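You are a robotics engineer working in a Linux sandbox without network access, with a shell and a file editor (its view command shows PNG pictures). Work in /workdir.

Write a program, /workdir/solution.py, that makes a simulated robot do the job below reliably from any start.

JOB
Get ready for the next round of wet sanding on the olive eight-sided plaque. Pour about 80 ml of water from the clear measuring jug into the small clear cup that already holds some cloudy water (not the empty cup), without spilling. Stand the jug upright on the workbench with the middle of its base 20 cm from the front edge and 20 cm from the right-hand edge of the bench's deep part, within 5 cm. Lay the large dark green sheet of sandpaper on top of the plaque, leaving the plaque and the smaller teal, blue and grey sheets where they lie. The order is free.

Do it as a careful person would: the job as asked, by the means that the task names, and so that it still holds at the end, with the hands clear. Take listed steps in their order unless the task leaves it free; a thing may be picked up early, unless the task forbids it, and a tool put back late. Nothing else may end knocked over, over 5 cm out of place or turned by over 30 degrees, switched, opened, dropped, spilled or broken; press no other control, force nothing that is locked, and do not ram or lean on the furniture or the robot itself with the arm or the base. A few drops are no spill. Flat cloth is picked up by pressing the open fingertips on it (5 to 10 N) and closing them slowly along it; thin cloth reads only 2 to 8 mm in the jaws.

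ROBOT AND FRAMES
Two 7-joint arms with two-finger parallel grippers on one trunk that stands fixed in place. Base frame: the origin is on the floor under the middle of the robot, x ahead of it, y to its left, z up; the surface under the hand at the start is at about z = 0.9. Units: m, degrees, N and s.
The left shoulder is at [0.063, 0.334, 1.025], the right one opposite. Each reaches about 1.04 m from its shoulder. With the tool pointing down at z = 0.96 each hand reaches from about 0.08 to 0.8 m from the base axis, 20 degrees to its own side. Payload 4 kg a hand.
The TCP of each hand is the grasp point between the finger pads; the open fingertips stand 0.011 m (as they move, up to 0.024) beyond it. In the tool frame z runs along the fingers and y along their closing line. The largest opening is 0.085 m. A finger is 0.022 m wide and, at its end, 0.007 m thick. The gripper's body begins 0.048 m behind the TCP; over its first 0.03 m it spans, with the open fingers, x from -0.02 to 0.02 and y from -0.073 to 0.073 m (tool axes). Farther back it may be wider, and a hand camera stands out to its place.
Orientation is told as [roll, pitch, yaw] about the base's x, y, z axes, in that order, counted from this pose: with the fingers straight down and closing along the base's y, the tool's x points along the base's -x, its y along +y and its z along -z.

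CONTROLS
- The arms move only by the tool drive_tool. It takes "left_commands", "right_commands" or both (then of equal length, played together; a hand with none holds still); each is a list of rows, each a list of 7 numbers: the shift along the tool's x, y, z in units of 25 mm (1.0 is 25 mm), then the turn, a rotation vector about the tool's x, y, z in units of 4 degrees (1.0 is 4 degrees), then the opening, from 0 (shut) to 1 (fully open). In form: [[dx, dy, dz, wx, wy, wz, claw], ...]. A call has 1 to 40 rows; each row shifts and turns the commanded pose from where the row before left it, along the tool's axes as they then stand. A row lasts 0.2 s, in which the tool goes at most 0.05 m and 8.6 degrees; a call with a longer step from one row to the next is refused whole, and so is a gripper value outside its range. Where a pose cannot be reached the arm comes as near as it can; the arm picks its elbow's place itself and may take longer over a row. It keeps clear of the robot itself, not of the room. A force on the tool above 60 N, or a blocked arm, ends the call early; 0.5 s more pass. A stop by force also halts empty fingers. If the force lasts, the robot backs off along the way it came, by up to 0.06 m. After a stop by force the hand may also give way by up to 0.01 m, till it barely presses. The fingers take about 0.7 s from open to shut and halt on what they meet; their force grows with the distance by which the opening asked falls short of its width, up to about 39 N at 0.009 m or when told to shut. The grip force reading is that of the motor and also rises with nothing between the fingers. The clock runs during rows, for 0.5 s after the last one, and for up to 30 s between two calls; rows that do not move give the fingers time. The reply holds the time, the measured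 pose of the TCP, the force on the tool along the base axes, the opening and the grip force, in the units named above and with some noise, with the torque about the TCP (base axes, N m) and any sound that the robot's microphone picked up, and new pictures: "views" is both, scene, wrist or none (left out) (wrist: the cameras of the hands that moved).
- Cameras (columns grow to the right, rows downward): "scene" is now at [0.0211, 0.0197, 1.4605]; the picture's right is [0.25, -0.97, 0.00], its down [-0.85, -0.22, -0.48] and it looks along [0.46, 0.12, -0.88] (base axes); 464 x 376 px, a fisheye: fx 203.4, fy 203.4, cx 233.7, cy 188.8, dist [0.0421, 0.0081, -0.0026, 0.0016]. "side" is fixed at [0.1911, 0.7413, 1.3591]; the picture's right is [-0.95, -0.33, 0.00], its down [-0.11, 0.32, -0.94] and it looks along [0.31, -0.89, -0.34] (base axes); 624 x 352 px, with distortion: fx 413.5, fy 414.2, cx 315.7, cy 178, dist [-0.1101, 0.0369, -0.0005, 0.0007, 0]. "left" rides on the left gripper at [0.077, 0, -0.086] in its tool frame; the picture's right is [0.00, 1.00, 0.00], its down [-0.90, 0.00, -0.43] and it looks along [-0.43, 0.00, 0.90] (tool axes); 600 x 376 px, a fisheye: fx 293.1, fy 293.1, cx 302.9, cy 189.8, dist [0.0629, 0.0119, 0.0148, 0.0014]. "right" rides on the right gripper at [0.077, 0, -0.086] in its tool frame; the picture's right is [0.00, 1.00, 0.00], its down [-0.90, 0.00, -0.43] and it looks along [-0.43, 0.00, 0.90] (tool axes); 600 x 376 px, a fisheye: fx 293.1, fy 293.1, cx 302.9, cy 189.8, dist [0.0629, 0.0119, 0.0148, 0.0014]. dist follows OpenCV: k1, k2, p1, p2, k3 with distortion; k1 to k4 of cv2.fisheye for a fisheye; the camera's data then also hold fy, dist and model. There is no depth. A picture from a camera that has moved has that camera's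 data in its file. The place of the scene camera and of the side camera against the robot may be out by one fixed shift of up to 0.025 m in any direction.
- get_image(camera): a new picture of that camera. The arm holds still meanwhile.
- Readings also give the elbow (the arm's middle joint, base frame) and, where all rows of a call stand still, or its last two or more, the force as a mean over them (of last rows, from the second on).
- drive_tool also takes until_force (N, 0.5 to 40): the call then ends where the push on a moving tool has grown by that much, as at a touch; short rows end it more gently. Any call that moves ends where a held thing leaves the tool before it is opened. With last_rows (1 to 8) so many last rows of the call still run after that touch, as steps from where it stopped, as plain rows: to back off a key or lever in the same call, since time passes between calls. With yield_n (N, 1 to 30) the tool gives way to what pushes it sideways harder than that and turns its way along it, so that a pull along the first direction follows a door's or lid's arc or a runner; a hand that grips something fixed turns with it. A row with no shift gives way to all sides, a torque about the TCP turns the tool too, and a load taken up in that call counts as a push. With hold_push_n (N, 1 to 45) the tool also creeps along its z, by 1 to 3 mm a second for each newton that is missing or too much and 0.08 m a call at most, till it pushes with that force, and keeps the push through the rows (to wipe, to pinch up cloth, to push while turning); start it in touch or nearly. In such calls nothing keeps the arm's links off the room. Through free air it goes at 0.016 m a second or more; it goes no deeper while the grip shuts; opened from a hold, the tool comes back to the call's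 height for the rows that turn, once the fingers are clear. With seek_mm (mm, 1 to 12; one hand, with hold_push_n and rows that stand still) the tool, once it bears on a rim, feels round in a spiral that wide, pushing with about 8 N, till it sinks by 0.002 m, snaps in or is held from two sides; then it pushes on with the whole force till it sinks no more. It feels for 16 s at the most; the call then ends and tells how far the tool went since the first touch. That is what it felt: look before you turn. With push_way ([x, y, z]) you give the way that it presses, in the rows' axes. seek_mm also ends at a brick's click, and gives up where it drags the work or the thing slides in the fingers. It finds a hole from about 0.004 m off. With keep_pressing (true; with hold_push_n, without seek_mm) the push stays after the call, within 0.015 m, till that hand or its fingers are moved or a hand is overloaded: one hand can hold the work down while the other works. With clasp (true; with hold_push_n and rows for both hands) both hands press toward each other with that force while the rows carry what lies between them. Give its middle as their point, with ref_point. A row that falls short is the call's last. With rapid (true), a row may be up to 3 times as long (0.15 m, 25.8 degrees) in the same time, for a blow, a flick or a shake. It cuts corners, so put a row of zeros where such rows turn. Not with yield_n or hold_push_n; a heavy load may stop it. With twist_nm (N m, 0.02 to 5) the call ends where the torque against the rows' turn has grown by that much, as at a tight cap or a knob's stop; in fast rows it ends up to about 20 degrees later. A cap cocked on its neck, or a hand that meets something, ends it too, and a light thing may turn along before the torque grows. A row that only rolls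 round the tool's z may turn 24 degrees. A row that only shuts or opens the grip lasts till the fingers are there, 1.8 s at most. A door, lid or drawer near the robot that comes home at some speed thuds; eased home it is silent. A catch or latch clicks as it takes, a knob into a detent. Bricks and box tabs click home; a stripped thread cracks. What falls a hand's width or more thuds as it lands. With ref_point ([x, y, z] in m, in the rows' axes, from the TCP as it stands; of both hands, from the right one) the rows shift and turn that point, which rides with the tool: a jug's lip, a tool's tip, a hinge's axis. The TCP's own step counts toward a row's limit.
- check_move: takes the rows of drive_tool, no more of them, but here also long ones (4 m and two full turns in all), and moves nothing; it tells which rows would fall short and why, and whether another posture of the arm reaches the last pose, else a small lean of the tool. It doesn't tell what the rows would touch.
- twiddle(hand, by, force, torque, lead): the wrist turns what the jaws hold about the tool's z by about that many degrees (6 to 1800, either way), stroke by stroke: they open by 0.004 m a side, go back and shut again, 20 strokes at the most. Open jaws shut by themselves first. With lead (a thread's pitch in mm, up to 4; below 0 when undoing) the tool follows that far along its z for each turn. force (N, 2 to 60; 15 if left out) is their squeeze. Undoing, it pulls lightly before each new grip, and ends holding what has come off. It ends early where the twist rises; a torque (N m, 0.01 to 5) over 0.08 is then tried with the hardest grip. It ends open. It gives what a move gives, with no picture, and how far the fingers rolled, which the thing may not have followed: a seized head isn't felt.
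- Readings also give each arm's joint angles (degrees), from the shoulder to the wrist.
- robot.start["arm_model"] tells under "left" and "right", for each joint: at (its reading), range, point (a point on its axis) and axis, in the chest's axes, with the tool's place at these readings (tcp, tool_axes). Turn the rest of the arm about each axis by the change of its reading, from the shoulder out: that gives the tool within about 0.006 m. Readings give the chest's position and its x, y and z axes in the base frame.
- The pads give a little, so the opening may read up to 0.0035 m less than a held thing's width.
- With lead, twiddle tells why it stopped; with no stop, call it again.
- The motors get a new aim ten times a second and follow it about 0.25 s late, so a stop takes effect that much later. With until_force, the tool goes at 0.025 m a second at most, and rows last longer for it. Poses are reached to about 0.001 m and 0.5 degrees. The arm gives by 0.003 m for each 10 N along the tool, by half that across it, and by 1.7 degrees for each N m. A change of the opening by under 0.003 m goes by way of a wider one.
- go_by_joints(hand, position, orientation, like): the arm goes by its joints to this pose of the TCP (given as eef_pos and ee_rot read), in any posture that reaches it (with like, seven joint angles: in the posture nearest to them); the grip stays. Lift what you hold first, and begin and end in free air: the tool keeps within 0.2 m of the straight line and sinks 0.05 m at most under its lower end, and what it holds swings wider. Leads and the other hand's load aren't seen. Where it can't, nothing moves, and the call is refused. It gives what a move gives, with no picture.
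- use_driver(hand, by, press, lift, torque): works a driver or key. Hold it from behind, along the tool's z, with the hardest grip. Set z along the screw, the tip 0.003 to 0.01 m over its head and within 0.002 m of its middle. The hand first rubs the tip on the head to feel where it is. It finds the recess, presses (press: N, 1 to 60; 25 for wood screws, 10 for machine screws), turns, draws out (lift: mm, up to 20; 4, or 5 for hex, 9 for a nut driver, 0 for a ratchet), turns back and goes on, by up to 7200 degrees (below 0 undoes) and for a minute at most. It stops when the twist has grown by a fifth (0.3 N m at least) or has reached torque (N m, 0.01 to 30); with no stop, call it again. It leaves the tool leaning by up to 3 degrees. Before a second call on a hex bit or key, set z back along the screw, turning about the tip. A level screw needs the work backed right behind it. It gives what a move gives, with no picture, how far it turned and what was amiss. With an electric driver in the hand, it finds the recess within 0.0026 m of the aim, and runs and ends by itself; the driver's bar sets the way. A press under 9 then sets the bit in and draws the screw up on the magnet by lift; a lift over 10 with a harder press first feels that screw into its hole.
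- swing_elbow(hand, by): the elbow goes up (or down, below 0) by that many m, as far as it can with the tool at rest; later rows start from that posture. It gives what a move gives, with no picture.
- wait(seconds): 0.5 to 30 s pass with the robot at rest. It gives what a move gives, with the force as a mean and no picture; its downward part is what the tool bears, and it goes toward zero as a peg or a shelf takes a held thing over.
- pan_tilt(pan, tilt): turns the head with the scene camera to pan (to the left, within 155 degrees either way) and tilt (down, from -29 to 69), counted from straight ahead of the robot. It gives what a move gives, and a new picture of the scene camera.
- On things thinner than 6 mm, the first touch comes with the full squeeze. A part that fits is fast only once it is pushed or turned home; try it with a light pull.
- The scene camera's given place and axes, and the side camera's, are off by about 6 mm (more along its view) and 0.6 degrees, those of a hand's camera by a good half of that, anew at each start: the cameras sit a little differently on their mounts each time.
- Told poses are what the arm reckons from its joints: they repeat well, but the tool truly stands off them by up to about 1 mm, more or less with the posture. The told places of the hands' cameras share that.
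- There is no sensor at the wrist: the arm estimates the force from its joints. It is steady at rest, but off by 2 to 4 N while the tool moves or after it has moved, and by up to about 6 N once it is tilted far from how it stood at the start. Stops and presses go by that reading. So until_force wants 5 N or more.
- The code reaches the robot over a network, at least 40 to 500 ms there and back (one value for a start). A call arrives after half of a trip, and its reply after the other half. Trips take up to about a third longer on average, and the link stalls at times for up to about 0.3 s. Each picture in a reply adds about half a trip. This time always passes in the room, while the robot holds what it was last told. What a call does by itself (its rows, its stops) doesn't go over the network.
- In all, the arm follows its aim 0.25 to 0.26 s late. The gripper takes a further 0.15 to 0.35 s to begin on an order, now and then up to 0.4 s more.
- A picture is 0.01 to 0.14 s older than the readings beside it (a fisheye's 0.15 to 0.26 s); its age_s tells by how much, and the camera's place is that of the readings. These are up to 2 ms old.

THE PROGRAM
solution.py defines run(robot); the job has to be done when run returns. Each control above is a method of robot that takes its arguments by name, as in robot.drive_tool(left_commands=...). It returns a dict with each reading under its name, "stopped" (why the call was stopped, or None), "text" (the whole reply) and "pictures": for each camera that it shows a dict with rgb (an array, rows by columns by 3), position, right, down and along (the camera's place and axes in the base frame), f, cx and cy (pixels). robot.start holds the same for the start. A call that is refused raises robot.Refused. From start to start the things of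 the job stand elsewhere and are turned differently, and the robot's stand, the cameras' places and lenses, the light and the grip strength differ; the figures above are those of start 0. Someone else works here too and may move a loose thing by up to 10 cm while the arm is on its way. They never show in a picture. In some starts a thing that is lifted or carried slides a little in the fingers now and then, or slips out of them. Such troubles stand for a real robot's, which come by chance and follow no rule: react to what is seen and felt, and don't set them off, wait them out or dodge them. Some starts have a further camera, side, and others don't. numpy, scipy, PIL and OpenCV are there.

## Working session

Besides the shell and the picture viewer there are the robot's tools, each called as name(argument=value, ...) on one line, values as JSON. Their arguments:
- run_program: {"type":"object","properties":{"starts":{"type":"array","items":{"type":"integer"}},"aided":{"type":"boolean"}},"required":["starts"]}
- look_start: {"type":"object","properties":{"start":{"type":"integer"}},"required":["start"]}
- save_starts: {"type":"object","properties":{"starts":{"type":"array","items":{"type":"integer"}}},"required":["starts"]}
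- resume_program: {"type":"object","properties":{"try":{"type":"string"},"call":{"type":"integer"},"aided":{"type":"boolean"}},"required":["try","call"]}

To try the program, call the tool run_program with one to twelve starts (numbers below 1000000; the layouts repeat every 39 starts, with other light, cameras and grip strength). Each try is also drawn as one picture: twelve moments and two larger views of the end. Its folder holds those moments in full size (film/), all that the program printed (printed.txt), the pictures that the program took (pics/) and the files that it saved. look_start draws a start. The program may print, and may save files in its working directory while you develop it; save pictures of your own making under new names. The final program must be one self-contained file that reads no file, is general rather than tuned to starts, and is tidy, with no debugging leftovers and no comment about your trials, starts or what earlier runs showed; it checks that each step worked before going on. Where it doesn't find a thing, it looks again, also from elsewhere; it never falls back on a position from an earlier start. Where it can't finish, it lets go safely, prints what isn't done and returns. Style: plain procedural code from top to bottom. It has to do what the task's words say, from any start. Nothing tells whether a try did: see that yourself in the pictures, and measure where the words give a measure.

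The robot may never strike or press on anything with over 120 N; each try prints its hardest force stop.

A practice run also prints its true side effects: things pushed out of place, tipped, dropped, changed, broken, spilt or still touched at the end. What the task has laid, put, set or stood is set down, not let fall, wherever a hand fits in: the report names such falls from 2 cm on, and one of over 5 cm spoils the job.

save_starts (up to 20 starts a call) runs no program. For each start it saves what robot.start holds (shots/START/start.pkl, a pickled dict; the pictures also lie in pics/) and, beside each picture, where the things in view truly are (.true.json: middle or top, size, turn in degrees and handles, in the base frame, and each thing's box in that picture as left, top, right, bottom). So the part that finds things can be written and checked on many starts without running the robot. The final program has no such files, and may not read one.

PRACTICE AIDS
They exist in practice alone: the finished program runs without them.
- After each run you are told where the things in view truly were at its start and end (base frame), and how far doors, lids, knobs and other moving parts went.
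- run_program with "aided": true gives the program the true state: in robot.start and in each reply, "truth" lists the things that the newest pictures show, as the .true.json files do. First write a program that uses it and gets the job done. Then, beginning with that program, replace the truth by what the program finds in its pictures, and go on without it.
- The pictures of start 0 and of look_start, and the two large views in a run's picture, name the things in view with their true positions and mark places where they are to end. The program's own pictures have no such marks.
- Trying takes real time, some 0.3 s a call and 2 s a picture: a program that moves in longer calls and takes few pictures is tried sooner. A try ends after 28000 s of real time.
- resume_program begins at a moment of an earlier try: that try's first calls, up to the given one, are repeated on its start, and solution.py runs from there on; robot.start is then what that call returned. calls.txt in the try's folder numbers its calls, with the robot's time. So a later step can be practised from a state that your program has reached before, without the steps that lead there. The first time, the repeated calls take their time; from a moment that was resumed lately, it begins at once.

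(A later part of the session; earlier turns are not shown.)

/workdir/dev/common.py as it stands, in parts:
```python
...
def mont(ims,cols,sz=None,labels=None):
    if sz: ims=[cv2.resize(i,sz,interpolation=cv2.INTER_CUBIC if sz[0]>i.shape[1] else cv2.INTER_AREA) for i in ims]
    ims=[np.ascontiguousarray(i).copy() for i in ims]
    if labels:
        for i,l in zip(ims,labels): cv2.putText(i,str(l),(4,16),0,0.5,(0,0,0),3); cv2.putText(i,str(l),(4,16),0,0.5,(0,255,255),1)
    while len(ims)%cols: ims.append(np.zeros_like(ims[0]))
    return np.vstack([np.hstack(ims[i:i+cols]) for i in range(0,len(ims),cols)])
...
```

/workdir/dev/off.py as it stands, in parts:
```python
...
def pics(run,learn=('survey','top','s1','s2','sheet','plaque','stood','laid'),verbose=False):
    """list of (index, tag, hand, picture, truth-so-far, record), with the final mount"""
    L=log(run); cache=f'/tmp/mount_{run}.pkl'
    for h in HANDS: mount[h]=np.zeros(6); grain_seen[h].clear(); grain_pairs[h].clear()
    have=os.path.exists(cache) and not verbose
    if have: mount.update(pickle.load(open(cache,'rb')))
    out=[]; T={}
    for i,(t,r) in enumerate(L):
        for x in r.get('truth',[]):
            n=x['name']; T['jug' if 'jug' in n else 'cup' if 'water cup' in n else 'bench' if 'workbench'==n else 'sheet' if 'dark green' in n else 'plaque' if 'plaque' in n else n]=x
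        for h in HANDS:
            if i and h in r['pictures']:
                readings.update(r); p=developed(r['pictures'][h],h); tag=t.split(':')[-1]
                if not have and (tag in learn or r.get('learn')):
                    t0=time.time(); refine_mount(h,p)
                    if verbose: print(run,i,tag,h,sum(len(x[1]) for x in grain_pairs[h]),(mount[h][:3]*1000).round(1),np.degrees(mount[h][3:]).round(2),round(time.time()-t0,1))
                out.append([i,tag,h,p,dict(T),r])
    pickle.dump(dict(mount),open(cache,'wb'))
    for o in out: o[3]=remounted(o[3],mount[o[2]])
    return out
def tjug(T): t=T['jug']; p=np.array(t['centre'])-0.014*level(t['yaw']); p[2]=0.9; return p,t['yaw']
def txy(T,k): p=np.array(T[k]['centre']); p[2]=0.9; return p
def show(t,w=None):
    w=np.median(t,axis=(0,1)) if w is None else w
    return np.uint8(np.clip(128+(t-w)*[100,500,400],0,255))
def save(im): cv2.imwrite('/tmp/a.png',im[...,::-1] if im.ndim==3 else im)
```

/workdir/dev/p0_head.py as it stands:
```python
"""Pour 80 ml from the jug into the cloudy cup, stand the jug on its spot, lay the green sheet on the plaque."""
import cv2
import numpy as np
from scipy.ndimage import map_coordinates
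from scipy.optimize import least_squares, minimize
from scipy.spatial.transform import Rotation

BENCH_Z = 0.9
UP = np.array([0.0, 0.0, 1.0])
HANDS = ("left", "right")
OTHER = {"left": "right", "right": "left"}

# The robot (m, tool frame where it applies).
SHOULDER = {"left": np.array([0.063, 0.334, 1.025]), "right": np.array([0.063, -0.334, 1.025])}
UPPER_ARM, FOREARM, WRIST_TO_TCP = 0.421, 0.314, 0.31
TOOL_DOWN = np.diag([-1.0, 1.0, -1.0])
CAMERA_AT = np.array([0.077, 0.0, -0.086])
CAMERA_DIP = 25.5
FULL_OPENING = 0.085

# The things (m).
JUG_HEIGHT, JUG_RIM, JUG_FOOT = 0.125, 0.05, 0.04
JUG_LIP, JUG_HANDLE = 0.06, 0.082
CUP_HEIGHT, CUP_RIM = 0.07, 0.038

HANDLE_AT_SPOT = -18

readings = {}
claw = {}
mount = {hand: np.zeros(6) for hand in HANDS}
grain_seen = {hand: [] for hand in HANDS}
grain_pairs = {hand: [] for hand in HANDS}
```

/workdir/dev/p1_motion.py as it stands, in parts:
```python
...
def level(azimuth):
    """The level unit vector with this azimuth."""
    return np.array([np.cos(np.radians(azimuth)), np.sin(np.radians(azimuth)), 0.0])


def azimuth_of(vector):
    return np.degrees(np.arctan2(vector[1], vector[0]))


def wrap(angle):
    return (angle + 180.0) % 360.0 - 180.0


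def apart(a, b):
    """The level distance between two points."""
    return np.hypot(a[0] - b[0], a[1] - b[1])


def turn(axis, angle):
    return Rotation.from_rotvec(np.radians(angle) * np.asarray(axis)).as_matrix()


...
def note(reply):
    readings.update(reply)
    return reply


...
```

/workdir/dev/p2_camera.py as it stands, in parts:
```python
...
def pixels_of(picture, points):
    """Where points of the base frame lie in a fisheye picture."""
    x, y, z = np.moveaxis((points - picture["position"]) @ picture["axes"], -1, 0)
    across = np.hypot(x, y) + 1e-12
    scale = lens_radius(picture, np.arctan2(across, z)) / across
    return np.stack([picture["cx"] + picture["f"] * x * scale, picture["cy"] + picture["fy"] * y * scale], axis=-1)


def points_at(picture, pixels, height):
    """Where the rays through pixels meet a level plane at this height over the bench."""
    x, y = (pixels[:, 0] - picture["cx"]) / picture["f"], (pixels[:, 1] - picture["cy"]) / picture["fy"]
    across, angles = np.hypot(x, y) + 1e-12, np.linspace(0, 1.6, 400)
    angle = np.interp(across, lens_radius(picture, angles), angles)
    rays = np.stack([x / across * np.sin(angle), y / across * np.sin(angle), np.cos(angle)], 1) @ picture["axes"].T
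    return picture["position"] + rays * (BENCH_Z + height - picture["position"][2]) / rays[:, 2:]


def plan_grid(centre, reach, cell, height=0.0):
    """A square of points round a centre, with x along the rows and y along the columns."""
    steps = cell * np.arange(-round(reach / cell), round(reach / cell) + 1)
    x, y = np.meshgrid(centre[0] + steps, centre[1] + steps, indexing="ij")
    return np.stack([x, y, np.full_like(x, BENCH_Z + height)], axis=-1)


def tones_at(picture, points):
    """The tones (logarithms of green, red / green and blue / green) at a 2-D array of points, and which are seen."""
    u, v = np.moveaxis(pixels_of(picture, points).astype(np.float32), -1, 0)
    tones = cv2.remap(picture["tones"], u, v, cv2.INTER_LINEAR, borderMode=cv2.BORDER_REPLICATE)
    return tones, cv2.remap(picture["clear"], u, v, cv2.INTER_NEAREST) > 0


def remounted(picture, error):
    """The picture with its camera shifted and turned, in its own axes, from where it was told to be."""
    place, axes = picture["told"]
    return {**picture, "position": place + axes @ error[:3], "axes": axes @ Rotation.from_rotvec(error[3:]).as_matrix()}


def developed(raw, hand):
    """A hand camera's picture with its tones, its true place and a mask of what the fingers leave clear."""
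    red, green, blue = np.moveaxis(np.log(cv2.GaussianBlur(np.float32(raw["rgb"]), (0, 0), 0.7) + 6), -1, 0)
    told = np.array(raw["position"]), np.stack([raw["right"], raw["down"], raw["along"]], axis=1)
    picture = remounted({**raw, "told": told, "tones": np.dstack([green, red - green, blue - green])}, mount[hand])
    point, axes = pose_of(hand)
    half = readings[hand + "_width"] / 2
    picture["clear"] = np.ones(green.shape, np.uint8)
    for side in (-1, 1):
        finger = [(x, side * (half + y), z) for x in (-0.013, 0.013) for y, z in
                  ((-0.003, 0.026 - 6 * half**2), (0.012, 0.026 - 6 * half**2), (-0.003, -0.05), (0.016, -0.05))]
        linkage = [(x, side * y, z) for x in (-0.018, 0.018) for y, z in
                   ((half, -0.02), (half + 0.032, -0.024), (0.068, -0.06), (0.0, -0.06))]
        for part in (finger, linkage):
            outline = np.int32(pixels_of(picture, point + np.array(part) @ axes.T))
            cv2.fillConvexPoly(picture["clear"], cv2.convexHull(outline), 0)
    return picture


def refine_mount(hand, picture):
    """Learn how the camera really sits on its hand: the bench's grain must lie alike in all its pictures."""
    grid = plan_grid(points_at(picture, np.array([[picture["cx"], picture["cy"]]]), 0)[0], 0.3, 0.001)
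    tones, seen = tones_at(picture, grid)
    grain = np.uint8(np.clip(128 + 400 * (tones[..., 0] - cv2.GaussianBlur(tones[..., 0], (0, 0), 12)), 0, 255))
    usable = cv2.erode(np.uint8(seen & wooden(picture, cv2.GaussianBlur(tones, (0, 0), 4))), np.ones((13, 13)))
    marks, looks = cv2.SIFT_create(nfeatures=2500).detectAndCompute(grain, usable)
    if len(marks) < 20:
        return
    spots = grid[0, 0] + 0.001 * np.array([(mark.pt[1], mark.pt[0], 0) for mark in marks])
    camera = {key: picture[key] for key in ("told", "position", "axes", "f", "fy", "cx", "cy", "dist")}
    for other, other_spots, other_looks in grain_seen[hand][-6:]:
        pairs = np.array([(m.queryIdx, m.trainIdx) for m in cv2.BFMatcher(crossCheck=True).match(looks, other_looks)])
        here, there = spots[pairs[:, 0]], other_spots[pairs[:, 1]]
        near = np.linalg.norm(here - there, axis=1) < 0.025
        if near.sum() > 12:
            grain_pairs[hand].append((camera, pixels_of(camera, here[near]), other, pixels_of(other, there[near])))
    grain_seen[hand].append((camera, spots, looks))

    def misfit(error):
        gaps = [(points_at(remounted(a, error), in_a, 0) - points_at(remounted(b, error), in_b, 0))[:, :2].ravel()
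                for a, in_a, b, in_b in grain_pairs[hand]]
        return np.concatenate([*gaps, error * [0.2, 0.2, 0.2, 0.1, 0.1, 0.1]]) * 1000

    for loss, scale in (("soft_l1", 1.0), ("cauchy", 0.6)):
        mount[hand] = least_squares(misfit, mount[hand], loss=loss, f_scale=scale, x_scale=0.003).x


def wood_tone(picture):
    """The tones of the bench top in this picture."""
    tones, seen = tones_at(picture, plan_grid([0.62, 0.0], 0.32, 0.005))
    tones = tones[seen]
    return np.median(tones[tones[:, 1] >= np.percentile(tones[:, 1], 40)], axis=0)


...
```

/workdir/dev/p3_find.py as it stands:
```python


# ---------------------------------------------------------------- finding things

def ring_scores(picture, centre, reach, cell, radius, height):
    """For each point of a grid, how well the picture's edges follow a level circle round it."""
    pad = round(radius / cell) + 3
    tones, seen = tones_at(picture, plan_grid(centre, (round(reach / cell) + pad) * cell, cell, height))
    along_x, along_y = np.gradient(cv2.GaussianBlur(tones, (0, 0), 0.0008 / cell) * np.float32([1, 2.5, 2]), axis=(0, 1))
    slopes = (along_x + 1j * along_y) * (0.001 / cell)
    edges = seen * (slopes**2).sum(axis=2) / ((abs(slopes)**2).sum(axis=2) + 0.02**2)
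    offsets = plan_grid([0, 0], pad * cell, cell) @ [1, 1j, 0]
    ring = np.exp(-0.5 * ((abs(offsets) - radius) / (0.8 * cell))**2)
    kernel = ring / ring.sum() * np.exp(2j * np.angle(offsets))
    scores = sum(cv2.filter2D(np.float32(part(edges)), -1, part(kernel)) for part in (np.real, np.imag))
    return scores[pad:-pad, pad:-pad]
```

View /tmp/a.png

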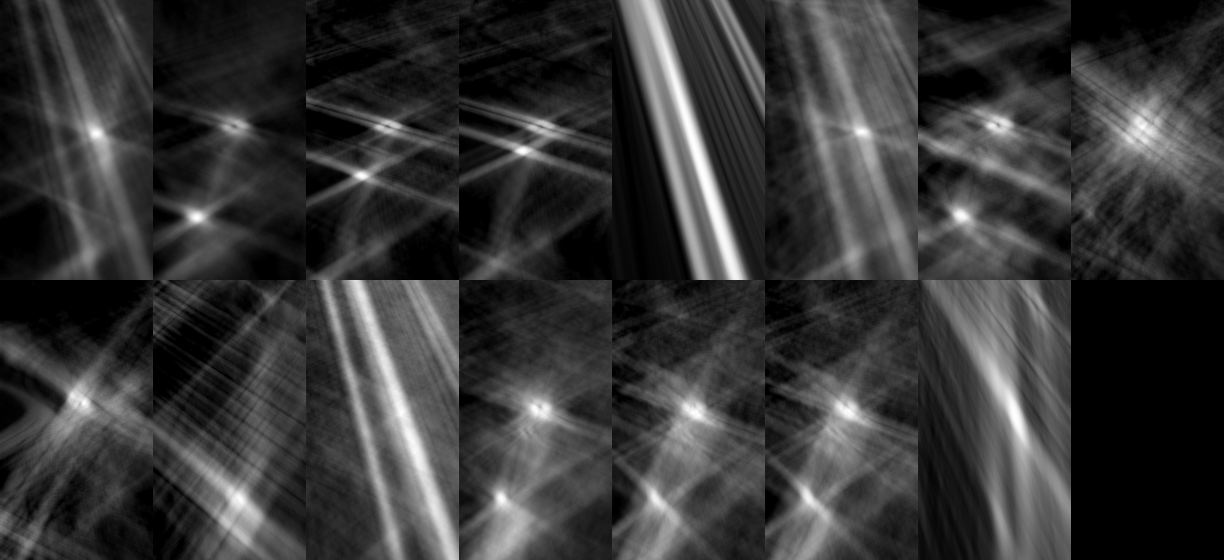

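```bash
cd /workdir; cat >> dev/p3_find.py <<'E'


def find_rings(pictures, rings, centre, reach, cells=(0.002, 0.0007)):
    """The foot of the upright axis near a point round which the pictures show these circles best, and how well."""
    for cell in cells:
        scores = sum(weight * ring_scores(picture, centre, reach, cell, radius, height)
                     for picture in pictures for radius, height, weight in rings)
        centre = plan_grid(centre, reach, cell)[np.unravel_index(scores.argmax(), scores.shape)]
        reach = 3 * cell
    return centre, scores.max()
E
cat > /tmp/v.py <<'E'
exec(open('/workdir/dev/off.py').read())
JR=[(0.044,0.068,0.6),(0.0504,0.1245,0.2),(0.0415,0.006,0.2)]
CR=[(0.0307,0.026,0.5),(0.0415,0.071,0.25),(0.0375,0.071,0.25)]
ims=[]
def test(ps,R,c,reach,true):
    t0=time.time()
    S=sum(w*ring_scores(p,c,reach,0.002,r,z) for p in ps for r,z,w in R); G=plan_grid(c,reach,0.002); d=np.linalg.norm(G-true,axis=2)
    x,s=find_rings(ps,R,c,reach)
    return f'true {S[d<0.008].max():.2f} other {S[d>0.025].max():.2f} err {((x-true)[:2]*1000).round(1)} fine {s:.2f}'
for run in ('010','006_start37','006_start30','006_start32'):
    P=pics(run); sv=[x for x in P if x[1] in('survey','s1','s2')]; T=sv[-1][4]
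    print(run,'jug',test([x[3] for x in sv],JR,[0.6,0.05],0.42,tjug(T)[0]),'cup',test([x[3] for x in sv],CR,[0.6,0.05],0.42,txy(T,'cup')))
    for i,tag,h,p,T,r in P:
        if tag in('top','prerim','prehandle'): 
            print('   ',tag,test([p],JR,tjug(T)[0],0.13,tjug(T)[0]))
            if tag!='prehandle': ims.append(show(tones_at(p,plan_grid(tjug(T)[0],0.11,0.001,0.11))[0],wood_tone(p)))
        if tag in('cuptop','obs','near') and (tag,h)!=('near','right'): print('   ',tag,test([p],CR,txy(T,'cup'),0.13,txy(T,'cup')))
save(mont(ims,6))
E
time python3 /tmp/v.py | sed 's/np.float64//g'
```

```text
010 jug true 2.56 other 0.56 err [ 0.3 -0.1] fine 2.90 cup true 1.31 other 0.98 err [ 1.4 -0.3] fine 1.46
    top true 0.64 other 0.23 err [0. 0.] fine 0.77
    prerim true 0.56 other 0.17 err [0. 0.] fine 0.64
    top true 0.68 other 0.21 err [-0.7  0. ] fine 0.79
    cuptop true 0.73 other 0.23 err [0.7 0. ] fine 0.83
    prehandle true 0.46 other 0.13 err [ 0.  -1.3] fine 0.55
    near true 0.70 other 0.31 err [0.7 0. ] fine 0.80
006_start37 jug true 0.80 other 0.58 err [1.2 1.7] fine 0.87 cup true 0.85 other 0.43 err [4.7 9. ] fine 0.92
    top true 0.35 other 0.32 err [ 2.6 11.3] fine 0.78
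    prerim true 0.27 other 0.19 err [10.   6.6] fine 0.57
    top true 0.70 other 0.21 err [0. 0.] fine 0.81
    cuptop true 0.72 other 0.23 err [0.7 0. ] fine 0.84
    obs true 0.45 other 0.30 err [10.   6.7] fine 0.79
    prehandle true 0.50 other 0.16 err [0.7 1.3] fine 0.55
    near true 0.46 other 0.30 err [10.  6.] fine 0.79
006_start30 jug true 0.91 other 0.71 err [-0.9 -0.1] fine 0.95 cup true 1.61 other 0.50 err [-2.  -1.3] fine 1.78
    top true 0.68 other 0.19 err [0.7 0.7] fine 0.80
    prerim true 0.57 other 0.20 err [-4.7  2.7] fine 0.65
    top true 0.68 other 0.18 err [0.  0.7] fine 0.80
    cuptop true 0.68 other 0.28 err [0. 0.] fine 0.81
    obs true 0.60 other 0.25 err [-5.3  0. ] fine 0.74
    prehandle true 0.18 other 0.17 err [-8.  -1.3] fine 0.23
    near true 0.58 other 0.27 err [-5.4 -0.7] fine 0.72
006_start32 jug true 1.52 other 0.58 err [2.3 2.6] fine 1.62 cup true 1.16 other 0.77 err [ 2.  -0.4] fine 1.26
    top true 0.64 other 0.24 err [ 0.  -1.3] fine 0.78
    prerim true 0.60 other 0.17 err [-0.7 -1.3] fine 0.69
    top true 0.67 other 0.17 err [ 0.7 -0.7] fine 0.80
    cuptop true 0.73 other 0.24 err [ 0.  -1.3] fine 0.84
real	0m12.116s
user	0m11.874s
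sys	0m0.790s
```

View /tmp/a.png

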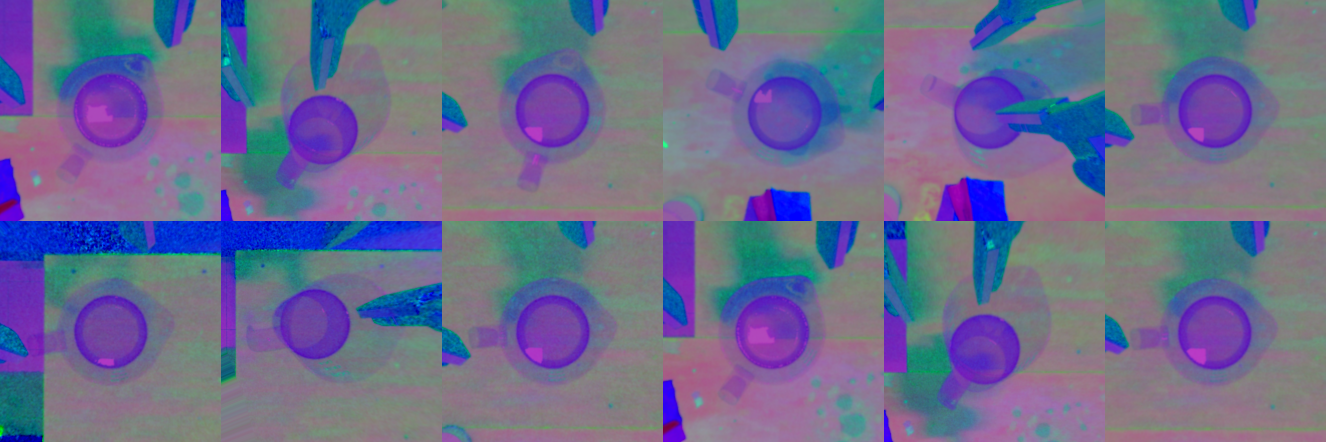

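```bash
cd /workdir; python3 - <<'E'
s=open('dev/p2_camera.py').read()
a=s.index('def refine_mount'); b=s.index('def wood_tone')
s=s[:a]+'''def match_grain(picture):
    """Pair marks in the bench's grain between this picture and the earlier ones."""
    grid = plan_grid(points_at(picture, np.array([[picture["cx"], picture["cy"]]]), 0)[0], 0.3, 0.001)
    tones, seen = tones_at(picture, grid)
    grain = np.uint8(np.clip(128 + 400 * (tones[..., 0] - cv2.GaussianBlur(tones[..., 0], (0, 0), 12)), 0, 255))
    wood = cv2.GaussianBlur(tones[..., 1], (0, 0), 4) > picture["wood"][1] - 0.08
    marks, looks = cv2.SIFT_create(nfeatures=2500).detectAndCompute(grain, cv2.erode(np.uint8(seen & wood), np.ones((13, 13))))
    if len(marks) < 20:
        return
    spots = grid[0, 0] + 0.001 * np.array([(mark.pt[1], mark.pt[0], 0) for mark in marks])
    for other, other_spots, other_looks in grain_seen:
        pairs = np.array([(m.queryIdx, m.trainIdx) for m in cv2.BFMatcher(crossCheck=True).match(looks, other_looks)])
        pairs = pairs[np.linalg.norm(spots[pairs[:, 0]] - other_spots[pairs[:, 1]], axis=1) < 0.03]
        here, there = spots[pairs[:, 0]], other_spots[pairs[:, 1]]
        agreeing = (cdist(here - there, here - there) < 0.0015 + 0.02 * cdist(here, here)).sum(axis=1) > max(8, len(here) / 5)
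        if agreeing.sum() > 8:
            grain_pairs.append((picture, pixels_of(picture, here[agreeing]), other, pixels_of(other, there[agreeing])))
    grain_seen.append((picture, spots, looks))


def refine_mounts():
    """Learn how the cameras really sit on the hands: the bench's grain must lie alike in all their pictures."""
    def misfit(errors):
        trial = dict(zip(HANDS, errors.reshape(2, 6)))
        misfits = [errors / np.tile([0.004, 0.004, 0.004, 0.006, 0.006, 0.006], 2)]
        for a, in_a, b, in_b in grain_pairs:
            gaps = 1000 * (points_at(remounted(a, trial), in_a, 0) - points_at(remounted(b, trial), in_b, 0))
            misfits.append(np.arcsinh(gaps[:, :2]).ravel() * np.sqrt(12 / (len(gaps) + 30)))
        return np.concatenate(misfits)

    errors = least_squares(misfit, np.concatenate([mounts[hand] for hand in HANDS]), x_scale=0.003).x
    mounts.update(zip(HANDS, errors.reshape(2, 6)))


def look(robot, hand, learn=False):
    note(robot.wait(seconds=0.5))
    picture = developed(robot.get_image(camera=hand)["pictures"][hand], hand)
    if learn and len(grain_seen) < 14:
        match_grain(picture)
        refine_mounts()
    return remounted(picture, mounts)
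'''
s=s.replace('''def remounted(picture, error):''','def remounted(picture, errors):').replace('''    place, axes = picture["told"]
''','''    (place, axes), error = picture["told"], errors[picture["hand"]]
''')
s=s.replace('''    picture = remounted({**raw, "told": told, "tones": np.dstack([green, red - green, blue - green])}, mount[hand])''','''    picture = remounted({**raw, "hand": hand, "told": told}, mounts)
    picture["tones"] = np.dstack([green, red - green, blue - green])''')
s=s.replace('''cv2.convexHull(outline), 0)
''','''cv2.convexHull(outline), 0)
    tones, seen = tones_at(picture, plan_grid([0.62, 0.0], 0.34, 0.005))
    tones = tones[seen] if seen.any() else tones[0]
    picture["wood"] = np.median(tones[tones[:, 1] >= np.percentile(tones[:, 1], 40)], axis=0)
''')
open('dev/p2_camera.py','w').write(s)
s=open('dev/p0_head.py').read()
s=s.replace('mount = {','mounts = {').replace('grain_seen = {hand: [] for hand in HANDS}','grain_seen = []').replace('grain_pairs = {hand: [] for hand in HANDS}','grain_pairs = []')
s=s.replace('from scipy.ndimage import map_coordinates\n','').replace('least_squares, minimize\n','least_squares\nfrom scipy.spatial.distance import cdist\n')
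open('dev/p0_head.py','w').write(s)
s=open('dev/off.py').read()
s=s.replace("mount[h]=np.zeros(6); grain_seen[h].clear(); grain_pairs[h].clear()","mounts[h]=np.zeros(6); grain_seen.clear(); grain_pairs.clear()").replace('mount.update','mounts.update').replace('refine_mount(h,p)','match_grain(p); refine_mounts()').replace('grain_pairs[h]','grain_pairs').replace('mount[h]','mounts[h]').replace('dict(mount)','dict(mounts)').replace('mount[o[2]]','mounts')
open('dev/off.py','w').write(s)
E
rm /tmp/mount_*; cat > /tmp/v.py <<'E'
exec(open('/workdir/dev/off.py').read())
pics('010',verbose=True)
pics('006_start37'); print(mounts)
ims=[]
for run in ('010','006_start37','006_start30','007','009_start14','009_start32'):
  for i,tag,h,p,T,r in pics(run):
    if tag in('sheet','plaque','laid') or (tag=='survey' and i in(12,24)):
        o=[]
        for k in T:
            if any(x in k for x in('sheet','plaque','slate','dark blue')):
                t,seen=tones_at(p,plan_grid(T[k]['centre'],0.025,0.002,0.014*(k=='plaque')))
                if seen.mean()>0.8 and apart(T[k]['centre'],p['position'])<0.35: o.append((k[:10],(np.median(t[seen],axis=0)-p['wood']).round(2)))
        print(run,tag,p['wood'].round(2),*[f'{a} {b}' for a,b in o])
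        k='plaque' if tag=='plaque' or i==24 else 'sheet'
        t=tones_at(p,plan_grid(T[k]['centre'],0.14,0.0014,0.014*(k=='plaque')))[0]
        ims.append(np.uint8(np.clip(128+(t-p['wood'])*[60,200,200],0,255)))
save(mont(ims,7))
E
python3 /tmp/v.py
```

```text
010 4 survey right 0 [0. 0. 0.] [0. 0. 0.] 0.1
010 8 survey right 89 [-0.1 -2.3 -1.5] [ 0.14  0.19 -0.05] 0.1
010 12 survey right 138 [ 0.8 -2.1 -4.2] [0.23 0.11 0.05] 0.1
010 16 survey left 263 [ 2.8  1.1 -3.4] [ 0.06  0.24 -0.04] 0.1
010 20 survey left 548 [ 3.1  1.7 -3.8] [ 0.07  0.18 -0.07] 0.2
010 24 survey left 688 [ 3.3  1.7 -4. ] [ 0.06  0.15 -0.09] 0.2
010 29 top right 1085 [ 0.6 -1.8 -4.2] [0.25 0.12 0.02] 0.2
010 49 top right 1514 [ 0.5 -1.8 -4.2] [0.25 0.12 0.02] 0.3
010 102 stood right 2164 [ 0.4 -1.8 -4.2] [0.25 0.12 0.01] 0.4
{'left': array([ 0.0007,  0.0002,  0.0013, -0.0052,  0.0072,  0.0004]), 'right': array([ 0.0011, -0.0009, -0.0017,  0.0029,  0.0039, -0.0069])}
010 survey [ 5.29  0.11 -0.15] sheet [-0.5  -0.34 -0.01] dark slate [-0.83 -0.36  0.28]
010 survey [ 5.2   0.13 -0.15] plaque [-0.45  0.07 -0.4 ]
006_start37 sheet [ 5.25  0.1  -0.11] sheet [-0.43 -0.25  0.03]
006_start30 sheet [ 5.35  0.13 -0.15] sheet [-0.42 -0.26  0.05]
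007 sheet [ 5.37  0.1  -0.13] sheet [-0.44 -0.25  0.04]
007 laid [ 5.03  0.11 -0.15] sheet [-0.77 -0.32  0.02]
007 plaque [ 5.22  0.09 -0.14] plaque [-0.54  0.07 -0.39] dark blue  [-1.38 -0.25  0.42]
007 laid [ 5.35  0.09 -0.14] sheet [-0.87 -0.31 -0.01] plaque [-0.83 -0.31 -0.01] dark blue  [-1.36 -0.25  0.41]
009_start14 plaque [ 5.32  0.12 -0.16] plaque [-0.57  0.08 -0.39] dark blue  [-1.33 -0.23  0.41]
009_start14 sheet [ 5.37  0.1  -0.13] sheet [-0.4  -0.25  0.03]
009_start14 laid [ 5.14  0.12 -0.16] plaque [-0.52  0.08 -0.38] dark blue  [-1.33 -0.26  0.44]
009_start32 plaque [ 5.22  0.13 -0.14] plaque [-0.45  0.06 -0.4 ] dark blue  [-1.35 -0.25  0.42]
009_start32 sheet [ 5.33  0.09 -0.1 ] sheet [-0.45 -0.26  0.01]
009_start32 laid [ 4.91  0.11 -0.16] sheet [-0.51 -0.32  0.02]
009_start32 laid [ 5.2   0.12 -0.14] sheet [-0.62 -0.31 -0.01] plaque [-0.68 -0.32 -0.01] dark blue  [-1.39 -0.25  0.4 ]
```

View /tmp/a.png

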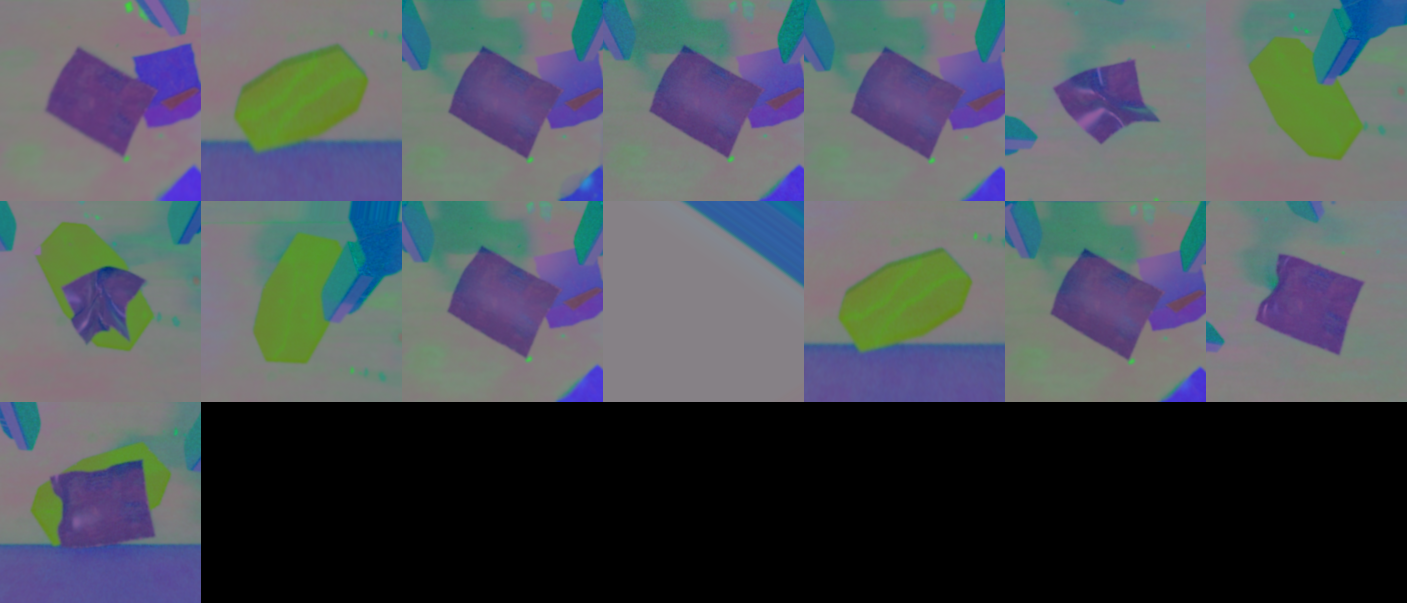

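```bash
cd /workdir; cat > dev/p0_head.py <<'E'
"""Pour 80 ml from the jug into the cloudy cup, stand the jug on its spot, lay the green sheet on the plaque."""
import cv2
import numpy as np
from scipy.optimize import least_squares
from scipy.spatial.distance import cdist
from scipy.spatial.transform import Rotation

# The job (ml, m).
AMOUNT = 80
SPOT_FROM_EDGES = 0.2

# The room: the bench top's height, and the square ahead of the robot in which things are looked for.
BENCH_Z = 0.9
UP = np.array([0.0, 0.0, 1.0])
SEARCH_MIDDLE, SEARCH_REACH = np.array([0.58, 0.0, BENCH_Z]), 0.48

# The robot (m and degrees; tool frame where it applies).
HANDS = ("left", "right")
OTHER = {"left": "right", "right": "left"}
SHOULDER = {"left": np.array([0.063, 0.334, 1.025]), "right": np.array([0.063, -0.334, 1.025])}
UPPER_ARM, FOREARM, WRIST_TO_TCP = 0.421, 0.314, 0.31
TOOL_DOWN = np.diag([-1.0, 1.0, -1.0])
CAMERA_AT, CAMERA_DIP = np.array([0.077, 0.0, -0.086]), 25.5
FULL_OPENING, FINGERTIP = 0.085, 0.023
HAND_BALLS = np.array([[0, -0.04, -0.06, 0.03], [0, 0.04, -0.06, 0.03], [0, 0, -0.01, 0.035],
                       [0, 0, -0.13, 0.048], [0, 0, -0.2, 0.055], [0.075, 0, -0.1, 0.036]])

# The things (m). The inner radius of a vessel is given as its growth with height and its value at the bench.
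JUG_HEIGHT, JUG_RIM, JUG_FOOT, JUG_LIP, JUG_HANDLE = 0.125, 0.05, 0.0415, 0.06, 0.082
JUG_INSIDE = (0.087, 0.0381)
CUP_HEIGHT, CUP_RIM = 0.071, 0.0395
CUP_INSIDE = (0.15, 0.0268)
SHEET_HALVES = (0.0635, 0.054)
SHEET_OUTLINE = np.array([(1, 1), (-1, 1), (-1, -1), (1, -1)]) * SHEET_HALVES
PLAQUE_HEIGHT = 0.014
PLAQUE_OUTLINE = np.array([(0.0985, 0.02), (0.052, 0.055), (-0.052, 0.055), (-0.0985, 0.02),
                           (-0.0985, -0.02), (-0.052, -0.055), (0.052, -0.055), (0.0985, -0.02)])

# The way of working.
HANDLE_AT_SPOT = -18    # azimuth of the jug's handle at which the right hand takes it from the side
BRIM_TILT = 47.7        # tilt at which the water of the full jug reaches the lip
ML_PER_DEGREE = 11.7    # what the jug can hold less for each further degree
ML_PER_POUR_DEGREE = 8.3    # what runs out in one timed pour for each degree past the brim
PINCH_OPENING, PINCH_FLAP = 0.5, 0.026
SURE = 0.5              # the score from which a thing counts as seen

# What the program knows.
readings = {}
claw = {hand: 1.0 for hand in HANDS}
mounts = {hand: np.zeros(6) for hand in HANDS}
grain_seen = []
grain_pairs = []
place, heading = {}, {}
water = {"jug": 0.068, "cup": 0.026}
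E
cat > dev/p3_find.py <<'E'


# ---------------------------------------------------------------- finding things in pictures

def ring_scores(picture, centre, reach, cell, radius, height):
    """For each point of a grid, how well the picture's edges follow a level circle round it."""
    pad = round(radius / cell) + 3
    tones, seen = tones_at(picture, plan_grid(centre, (round(reach / cell) + pad) * cell, cell, height))
    tones = cv2.GaussianBlur(tones, (0, 0), max(0.0008 / cell, 0.7)) * np.float32([1, 2.5, 2])
    along_x, along_y = np.gradient(tones, 1000 * cell, axis=(0, 1))
    slopes = along_x + 1j * along_y
    edges = seen * (slopes**2).sum(axis=2) / ((abs(slopes)**2).sum(axis=2) + 0.02**2)
    offsets = plan_grid([0, 0], pad * cell, cell) @ [1, 1j, 0]
    ring = np.exp(-0.5 * ((abs(offsets) - radius) / (0.8 * cell))**2)
    kernel = ring / ring.sum() * np.exp(2j * np.angle(offsets))
    scores = sum(cv2.filter2D(np.float32(part(edges)), -1, part(kernel)) for part in (np.real, np.imag))
    return scores[pad:-pad, pad:-pad]


def find_rings(pictures, rings, centre, reach):
    """The foot of the upright axis near a point round which the pictures show these circles best, and how well."""
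    for cell in (0.002, 0.0007):
        scores = sum(weight * ring_scores(picture, centre, reach, cell, radius, height)
                     for picture in pictures for radius, height, weight in rings)
        centre = plan_grid(centre, reach, cell)[np.unravel_index(scores.argmax(), scores.shape)]
        reach = 3 * cell
    return centre, scores.max() / len(pictures)


def find_surface(picture, centre, reach, heights, radii):
    """The middle of the round water surface that has one of these heights and radii, and how well it is seen."""
    scores = np.array([ring_scores(picture, centre, reach, 0.0007, r, h) for h, r in zip(heights, radii)])
    points = np.array([plan_grid(centre, reach, 0.0007, height) for height in heights])
    weights = np.maximum(scores - scores.max() + 0.08, 0)
    return np.average(points.reshape(-1, 3), axis=0, weights=weights.ravel()), scores.max()


def find_handle(pictures, jug):
    """The azimuth of the jug's handle: seen from above, the handle and the spout pale what lies under them."""
    azimuths = np.arange(360)
    outward, sideways = (np.array([level(a + quarter) for a in azimuths])[:, None, None] for quarter in (0, 90))
    across = np.arange(-0.018, 0.0185, 0.002)[:, None]
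    scores = np.zeros(360)
    for picture in pictures:
        for out, bow, height, weight in ((np.linspace(0.061, 0.083, 8), 0, 0.108, 1.0),
                                         (np.linspace(-0.057, -0.054, 2), 9, JUG_HEIGHT, 0.5)):
            points = jug + height * UP + (out[:, None, None] + bow * across**2) * outward + across * sideways
            tones, seen = tones_at(picture, points.reshape(-1, len(across), 3))
            colour = np.linalg.norm(tones[..., 1:] - picture["wood"][1:] - [-0.18, 0.2], axis=2)
            paler = np.minimum(colour[:, :4].mean(1), colour[:, -4:].mean(1)) - colour[:, 5:-5].mean(1)
            scores += weight * (np.clip(paler, -0.01, 0.08) * seen.all(axis=1)).reshape(360, -1).mean(axis=1)
    near = abs(wrap(azimuths - scores.argmax())) < 12
    weights = near * np.maximum(scores - 0.5 * scores.max(), 0)
    return azimuth_of(weights @ outward[:, 0, 0]), scores.max() - max(scores[~near].max(), 0)


def find_jug(pictures, near, reach):
    rings = [(np.polyval(JUG_INSIDE, water["jug"]), water["jug"], 0.7), (JUG_RIM, JUG_HEIGHT, 0.15), (JUG_FOOT, 0.006, 0.15)]
    jug, score = find_rings(pictures, rings, near, reach)
    handle, lead = find_handle(pictures, jug)
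    return jug, handle, min(score, lead / 0.024)


def find_cup(pictures, near, reach):
    rings = [(np.polyval(CUP_INSIDE, water["cup"]), water["cup"], 0.6),
             (CUP_RIM - 0.002, CUP_HEIGHT, 0.2), (CUP_RIM + 0.002, CUP_HEIGHT, 0.2)]
    cup, score = find_rings(pictures, rings, near, reach)
    return cup, 0.0, score


def likeness(pictures, colour, points):
    """From -1 to 1, how far the points look like bare "wood", "green" or "olive"; 0 where no picture shows them."""
    total, count = 0, 0
    for picture in pictures:
        tones, seen = tones_at(picture, points)
        _, red, blue = np.moveaxis(tones - picture["wood"], -1, 0)
        green = np.minimum((-red - 0.14) / 0.05, (-0.36 * red - blue) / 0.03)
        olive = np.maximum(np.minimum((-blue - 0.2) / 0.08, (0.22 - red) / 0.05), np.minimum(green, 0.6))
        like = {"wood": (red + 0.09) / 0.04, "green": green, "olive": olive}[colour]
        total, count = total + seen * np.clip(like, -1, 1), count + seen
    return np.float32(total / np.maximum(count, 1))


def find_shape(pictures, colour, inside, outside, height, centre, reach, turns):
    """Where, turned how and how well an outline is filled with a colour which the outline round it lacks."""
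    for cell in (0.004, 0.001):
        pad = round(np.linalg.norm(outside, axis=1).max() / cell) + 1
        grid = plan_grid(centre, (round(reach / cell) + pad) * cell, cell, height)
        like, fits = likeness(pictures, colour, grid), []
        for angle in turns:
            marks = np.zeros((2 * pad + 1, 2 * pad + 1), np.uint8)
            for mark, outline in ((1, outside), (2, inside)):
                corners = outline @ turn(UP, angle)[:2, :2].T / cell + pad
                cv2.fillPoly(marks, [np.int32(np.round(corners[:, ::-1]))], mark)
            kernel = (marks == 2) / (marks == 2).sum() - (marks == 1) / (marks == 1).sum()
            scores = cv2.filter2D(like, -1, kernel / 2)[pad:-pad, pad:-pad]
            fits.append((grid[pad:, pad:][np.unravel_index(scores.argmax(), scores.shape)], angle, scores.max()))
        centre, angle, score = max(fits, key=lambda fit: fit[2])
        reach, turns = 3 * cell, angle + np.arange(-8, 9, 2)
    return centre - height * UP, angle, score


def find_sheet(pictures, near, reach):
    height = 0.003 + PLAQUE_HEIGHT * ("plaque" in place and apart(near, place["plaque"]) < 0.07)
    return find_shape(pictures, "green", SHEET_OUTLINE, 1.3 * SHEET_OUTLINE, height, near, reach, range(0, 180, 10))


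def find_plaque(pictures, near, reach):
    return find_shape(pictures, "olive", PLAQUE_OUTLINE, 1.3 * PLAQUE_OUTLINE, PLAQUE_HEIGHT, near, reach, range(0, 180, 10))


def find_corner(pictures, near, reach):
    """The front right corner of the bench's deep part."""
    inside = np.array([(0, 0), (0.2, 0), (0.2, 0.03), (0.03, 0.03), (0.03, 0.2), (0, 0.2)])
    outside = np.array([(0, 0), (0.2, 0), (0.2, -0.03), (-0.03, -0.03), (-0.03, 0.2), (0, 0.2)])
    corner, angle, score = find_shape(pictures, "wood", inside, outside, 0.0, near, reach, range(-20, 21, 10))
    return corner, angle, score - 0.15


FINDERS = {"corner": find_corner, "jug": find_jug, "cup": find_cup, "plaque": find_plaque, "sheet": find_sheet}
E
cat >> dev/off.py <<'E'
def tplace(T,k):
    if k=='jug': return tjug(T)
    if k=='corner': b=T['bench']['top']; return np.array([b[0]-0.36,b[1]-0.6475,0.9]),0
    if k=='sheet': c=np.array(T[k]['own_corners']); return txy(T,k),azimuth_of(c[0]-c[1]+c[3]-c[2])
    return txy(T,k),(T[k]['yaw']+90 if k=='plaque' else 0)
def check(ps,k,T,near=None,reach=0.15):
    c,y=tplace(T,k); t0=time.time(); x,a,s=FINDERS[k](ps,c if near is None else near,reach); m=2 if k in('sheet','plaque') else 1
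    return f'{k} {(x-c)[0]*1000:.0f},{(x-c)[1]*1000:.0f} {wrap(m*(a-y))/m:.0f}d s{s:.2f}'
E
cat > /tmp/v.py <<'E'
exec(open('/workdir/dev/off.py').read())
for run in ('010','006_start37','006_start30','006_start32','009_start14','009_start32'):
    P=pics(run); sv=[x for x in P if x[1] in('survey','s1','s2')]; place.clear(); t0=time.time()
    if sv: print(run,*[check([x[3] for x in sv],k,sv[-1][4],SEARCH_MIDDLE,SEARCH_REACH) for k in FINDERS],round(time.time()-t0),sep=' | ')
    for i,tag,h,p,T,r in P:
        if 'plaque' in T: place['plaque']=txy(T,'plaque')
        if (tag,h)==('near','right'): continue
        for k in {'top':['jug'],'cuptop':['cup'],'near':['cup'],'sheet':['sheet'],'prepinch':['sheet'],'plaque':['plaque'],'laid':['sheet','plaque'],'over':['plaque']}.get(tag,[]):
            if apart(tplace(T,k)[0],p['position'])<0.35: print('  ',tag,check([p],k,T),end=';')
        if run=='010' and tag in('prehandle','athandle','held','prerim','rimlift'):
            z=T['jug']['centre'][2]-0.962+0.068; hs=z+np.arange(-0.02,0.011,0.001)
            x,s=find_surface(p,tjug(T)[0],0.02,hs,0*hs+0.044); print('  ',tag,((x-tjug(T)[0]-z*UP)*1000).round(1),round(s,2),end=';')
        if run=='010' and h=='left' and tag[0] in 'np':
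            hs=np.arange(0.02,0.065,0.001); x,s=find_surface(p,txy(T,'cup'),0.0014,hs,np.polyval(CUP_INSIDE,hs)); print('  ',tag,((x-txy(T,'cup'))*1000).round(1),round(s,2),end=';')
    print()
E
python3 /tmp/v.py
```

```text
010 | corner -2,-3 0d s0.76 | jug 0,-0 1d s0.41 | cup 1,0 0d s0.25 | plaque -6,-2 10d s0.80 | sheet -1,0 2d s0.90 | 3
   top jug 0,0 3d s0.63;   prerim [0.3 0.3 0. ] 0.82;   rimlift [-0.  -0.5 -0. ] 0.71;   top jug -1,0 0d s0.83;   cuptop cup 1,0 0d s0.85;   prehandle [ 0.  -0.6 -0.4] 0.86;   athandle [ 0.9 -0.  -0.7] 0.59;   held [-0.9  0.8 -3.1] 0.59;   near cup 1,0 0d s0.83;   near [ 0.4  0.3 25.7] 0.94;   p42 [ 0.3  0.3 25.6] 0.94;   poured53 [ 0.3  0.3 46.6] 0.92;   poured56 [ 0.2  0.2 59.2] 0.95;
006_start37 | corner -0,-3 0d s0.75 | jug 1,2 -1d s0.08 | cup 2,2 0d s0.38 | plaque -4,-4 12d s0.86 | sheet 1,2 2d s0.89 | 2
   top jug 0,3 1d s0.64;   top jug -1,1 1d s0.40;   cuptop cup 1,1 0d s0.86;   near cup 1,3 0d s0.82;   sheet sheet 1,1 2d s0.93;   prepinch sheet 1,0 2d s0.62;   over plaque -89,-164 38d s0.13;
006_start30 | corner -2,1 0d s0.43 | jug -0,1 1d s0.31 | cup -1,1 0d s0.56 | plaque -5,1 12d s0.87 | sheet 0,2 2d s0.91 | 2
   top jug 0,1 -179d s0.58;   top jug -1,1 1d s0.40;   cuptop cup -1,1 0d s0.83;   near cup 0,0 0d s0.72;   sheet sheet 0,1 2d s0.92;   prepinch sheet -1,1 -0d s0.72;   over plaque -43,83 -34d s0.13;
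006_start32 | corner -1,-1 0d s0.76 | jug 1,0 3d s0.54 | cup 1,-0 0d s0.39 | plaque -3,-4 8d s0.85 | sheet -1,0 2d s0.90 | 4
   top jug 0,0 2d s0.81;   top jug 1,0 1d s0.43;   cuptop cup 1,0 0d s0.86;
   plaque plaque -1,-2 15d s0.59;   sheet sheet -1,0 2d s0.93;   prepinch sheet -3,0 -0d s0.77;   over plaque -76,20 -85d s0.18;   laid plaque 0,-1 13d s0.82;
   plaque plaque -2,1 12d s0.87;   sheet sheet 2,0 2d s0.93;   prepinch sheet 2,-3 2d s0.80;   laid sheet 2,3 1d s0.91;   prepinch sheet 1,3 1d s0.74;   over plaque -25,70 -84d s0.18;   laid sheet 2,3 0d s0.85;   laid plaque 8,-1 13d s0.65;
```

```bash
cd /workdir; python3 - <<'E'
s=open('dev/p3_find.py').read()
a=s.index('def find_handle'); b=s.index('def find_jug')
s=s[:a]+'''def find_handle(pictures, jug):
    """The azimuth of the jug's handle, a strip that pales what lies under it, and its lead over other azimuths."""
    azimuths = np.arange(360)
    outward, sideways = (np.array([level(a + quarter) for a in azimuths]) for quarter in (0, 90))
    out, across = np.linspace(0.068, 0.083, 6)[:, None, None, None], np.linspace(-0.018, 0.018, 19)[:, None]
    points = jug + 0.108 * UP + out * outward[:, None] + across * sideways[:, None]
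    scores = np.zeros(360)
    for picture in pictures:
        tones, seen = tones_at(picture, points.reshape(-1, len(across), 3))
        colour = np.linalg.norm(tones[..., 1:] - picture["wood"][1:] - [-0.18, 0.2], axis=2)
        paler = np.minimum(colour[:, :4].mean(axis=1), colour[:, -4:].mean(axis=1)) - colour[:, 5:-5].mean(axis=1)
        scores += (np.clip(paler, -0.005, 0.05) * seen.all(axis=1)).reshape(-1, 360).mean(axis=0)
    near = abs(wrap(azimuths - scores.argmax())) < 14
    weights = near * np.maximum(scores - 0.5 * scores.max(), 0)
    return azimuth_of(weights @ outward), scores.max() - max(scores[~near].max(), 0)


'''+s[b:]
s=s.replace("np.minimum(green, 0.6)","np.minimum(green, 0)")
s=s.replace('''    return find_shape(pictures, "olive", PLAQUE_OUTLINE, 1.3 * PLAQUE_OUTLINE, PLAQUE_HEIGHT, near, reach, range(0, 180, 10))
''','''    """The plaque, of which the sheet and the hand may hide more than half."""
    plaque, angle, score = find_shape(pictures, "olive", PLAQUE_OUTLINE, 1.3 * PLAQUE_OUTLINE, PLAQUE_HEIGHT,
                                      near, reach, range(0, 180, 10))
    return plaque, angle, score + 0.15
''')
open('dev/p3_find.py','w').write(s)
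s=open('dev/p2_camera.py').read()
a=s.index('    tones, seen = tones_at(picture, plan_grid([0.62'); b=s.index('    return picture\n',a)
s=s[:a]+'''    if hand not in wood_tones:
        tones, seen = tones_at(picture, plan_grid(picture["position"], 0.3, 0.005))
        wood_tones[hand] = np.median(tones[seen & (tones[..., 1] >= np.percentile(tones[seen, 1], 50))], axis=0)
    picture["wood"] = wood_tones[hand]
'''+s[b:]
open('dev/p2_camera.py','w').write(s)
s=open('dev/p0_head.py').read().replace('grain_seen = []','wood_tones = {}\ngrain_seen = []'); open('dev/p0_head.py','w').write(s)
s=open('dev/off.py').read().replace('grain_seen.clear();','grain_seen.clear(); wood_tones.clear();'); open('dev/off.py','w').write(s)
E
cat >> /tmp/v.py <<'E'
    print({k:v.round(2) for k,v in wood_tones.items()})
ims=[]
for run,tags in (('009_start14',('laid','over')),('009_start32',('over','laid'))):
  for i,tag,h,p,T,r in pics(run):
    if tag in tags and apart(txy(T,'plaque'),p['position'])<0.35:
        c=txy(T,'plaque'); G=plan_grid(c,0.15,0.001,0.014); im=np.uint8(127+127*likeness([p],'olive',G)); im=np.dstack([im]*3)
        x,a,s=find_plaque([p],c,0.15); o=(PLAQUE_OUTLINE@turn(UP,a)[:2,:2].T+(x-c)[:2])/0.001+150; cv2.polylines(im,[np.int32(o[:,::-1])],True,(255,0,0)); ims.append(im)
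save(mont(ims,4))
E
python3 /tmp/v.py | sed 's/prerim.*prehandle//; s/sheet sheet[^;]*;//'
```

```text
010 | corner -2,-3 0d s0.76 | jug 0,-0 -0d s0.52 | cup 1,0 0d s0.25 | plaque -6,-2 10d s0.95 | sheet -1,0 2d s0.90 | 3
   top jug 0,0 2d s0.08;    [ 0.  -0.6 -0.4] 0.86;   athandle [ 0.9 -0.  -0.7] 0.59;   held [-0.9  0.8 -3.1] 0.59;   near cup 1,0 0d s0.83;   near [ 0.4  0.3 25.7] 0.94;   p42 [ 0.3  0.3 25.6] 0.94;   poured53 [ 0.3  0.3 46.6] 0.92;   poured56 [ 0.2  0.2 59.2] 0.95;
{'right': array([ 5.06,  0.11, -0.16], dtype=float32), 'left': array([ 4.98,  0.15, -0.16], dtype=float32)}
006_start37 | corner -0,-2 0d s0.74 | jug 1,2 122d s0.06 | cup 2,2 0d s0.38 | plaque -4,-4 12d s1.01 | sheet 1,2 2d s0.90 | 2
   top jug 0,3 2d s0.64;   top jug -1,1 -0d s0.38;   cuptop cup 1,1 0d s0.86;   near cup 1,3 0d s0.82;      prepinch sheet 1,0 2d s0.59;   over plaque -89,-164 38d s0.28;
{'left': array([ 5.04,  0.12, -0.16], dtype=float32), 'right': array([ 5.11,  0.11, -0.15], dtype=float32)}
006_start30 | corner -2,1 0d s0.43 | jug -0,1 2d s0.31 | cup -1,1 0d s0.56 | plaque -5,1 12d s1.02 | sheet 0,2 2d s0.91 | 2
   top jug 0,1 -171d s0.25;   top jug -1,1 1d s0.32;   cuptop cup -1,1 0d s0.83;   near cup 0,0 0d s0.72;      prepinch sheet 0,1 -0d s0.69;   over plaque -43,83 -34d s0.28;
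{'left': array([ 4.95,  0.13, -0.17], dtype=float32), 'right': array([ 5.08,  0.14, -0.17], dtype=float32)}
006_start32 | corner -1,-1 0d s0.76 | jug 0,-0 2d s0.53 | cup 1,-0 0d s0.39 | plaque -3,-4 8d s1.01 | sheet -1,0 2d s0.90 | 2
   top jug 0,0 1d s0.36;   top jug 1,0 1d s0.38;   cuptop cup 1,0 0d s0.86;
{'left': array([ 5.06,  0.15, -0.16], dtype=float32), 'right': array([ 5.03,  0.11, -0.15], dtype=float32)}
   plaque plaque -1,-2 15d s0.74;      prepinch sheet -3,0 -0d s0.75;   over plaque -5,-3 15d s0.67;   laid plaque 0,-1 13d s0.97;
{'left': array([ 5.14,  0.14, -0.18], dtype=float32), 'right': array([ 5.32,  0.11, -0.16], dtype=float32)}
   plaque plaque -1,0 12d s1.04;      prepinch sheet 2,-3 2d s0.75;   laid sheet 2,3 1d s0.90;   prepinch sheet 1,3 1d s0.73;   over plaque 4,4 4d s0.63;   laid sheet 2,3 0d s0.86;   laid plaque 7,-1 13d s0.66;
{'left': array([ 5.09,  0.13, -0.16], dtype=float32), 'right': array([ 5.23,  0.1 , -0.15], dtype=float32)}
```

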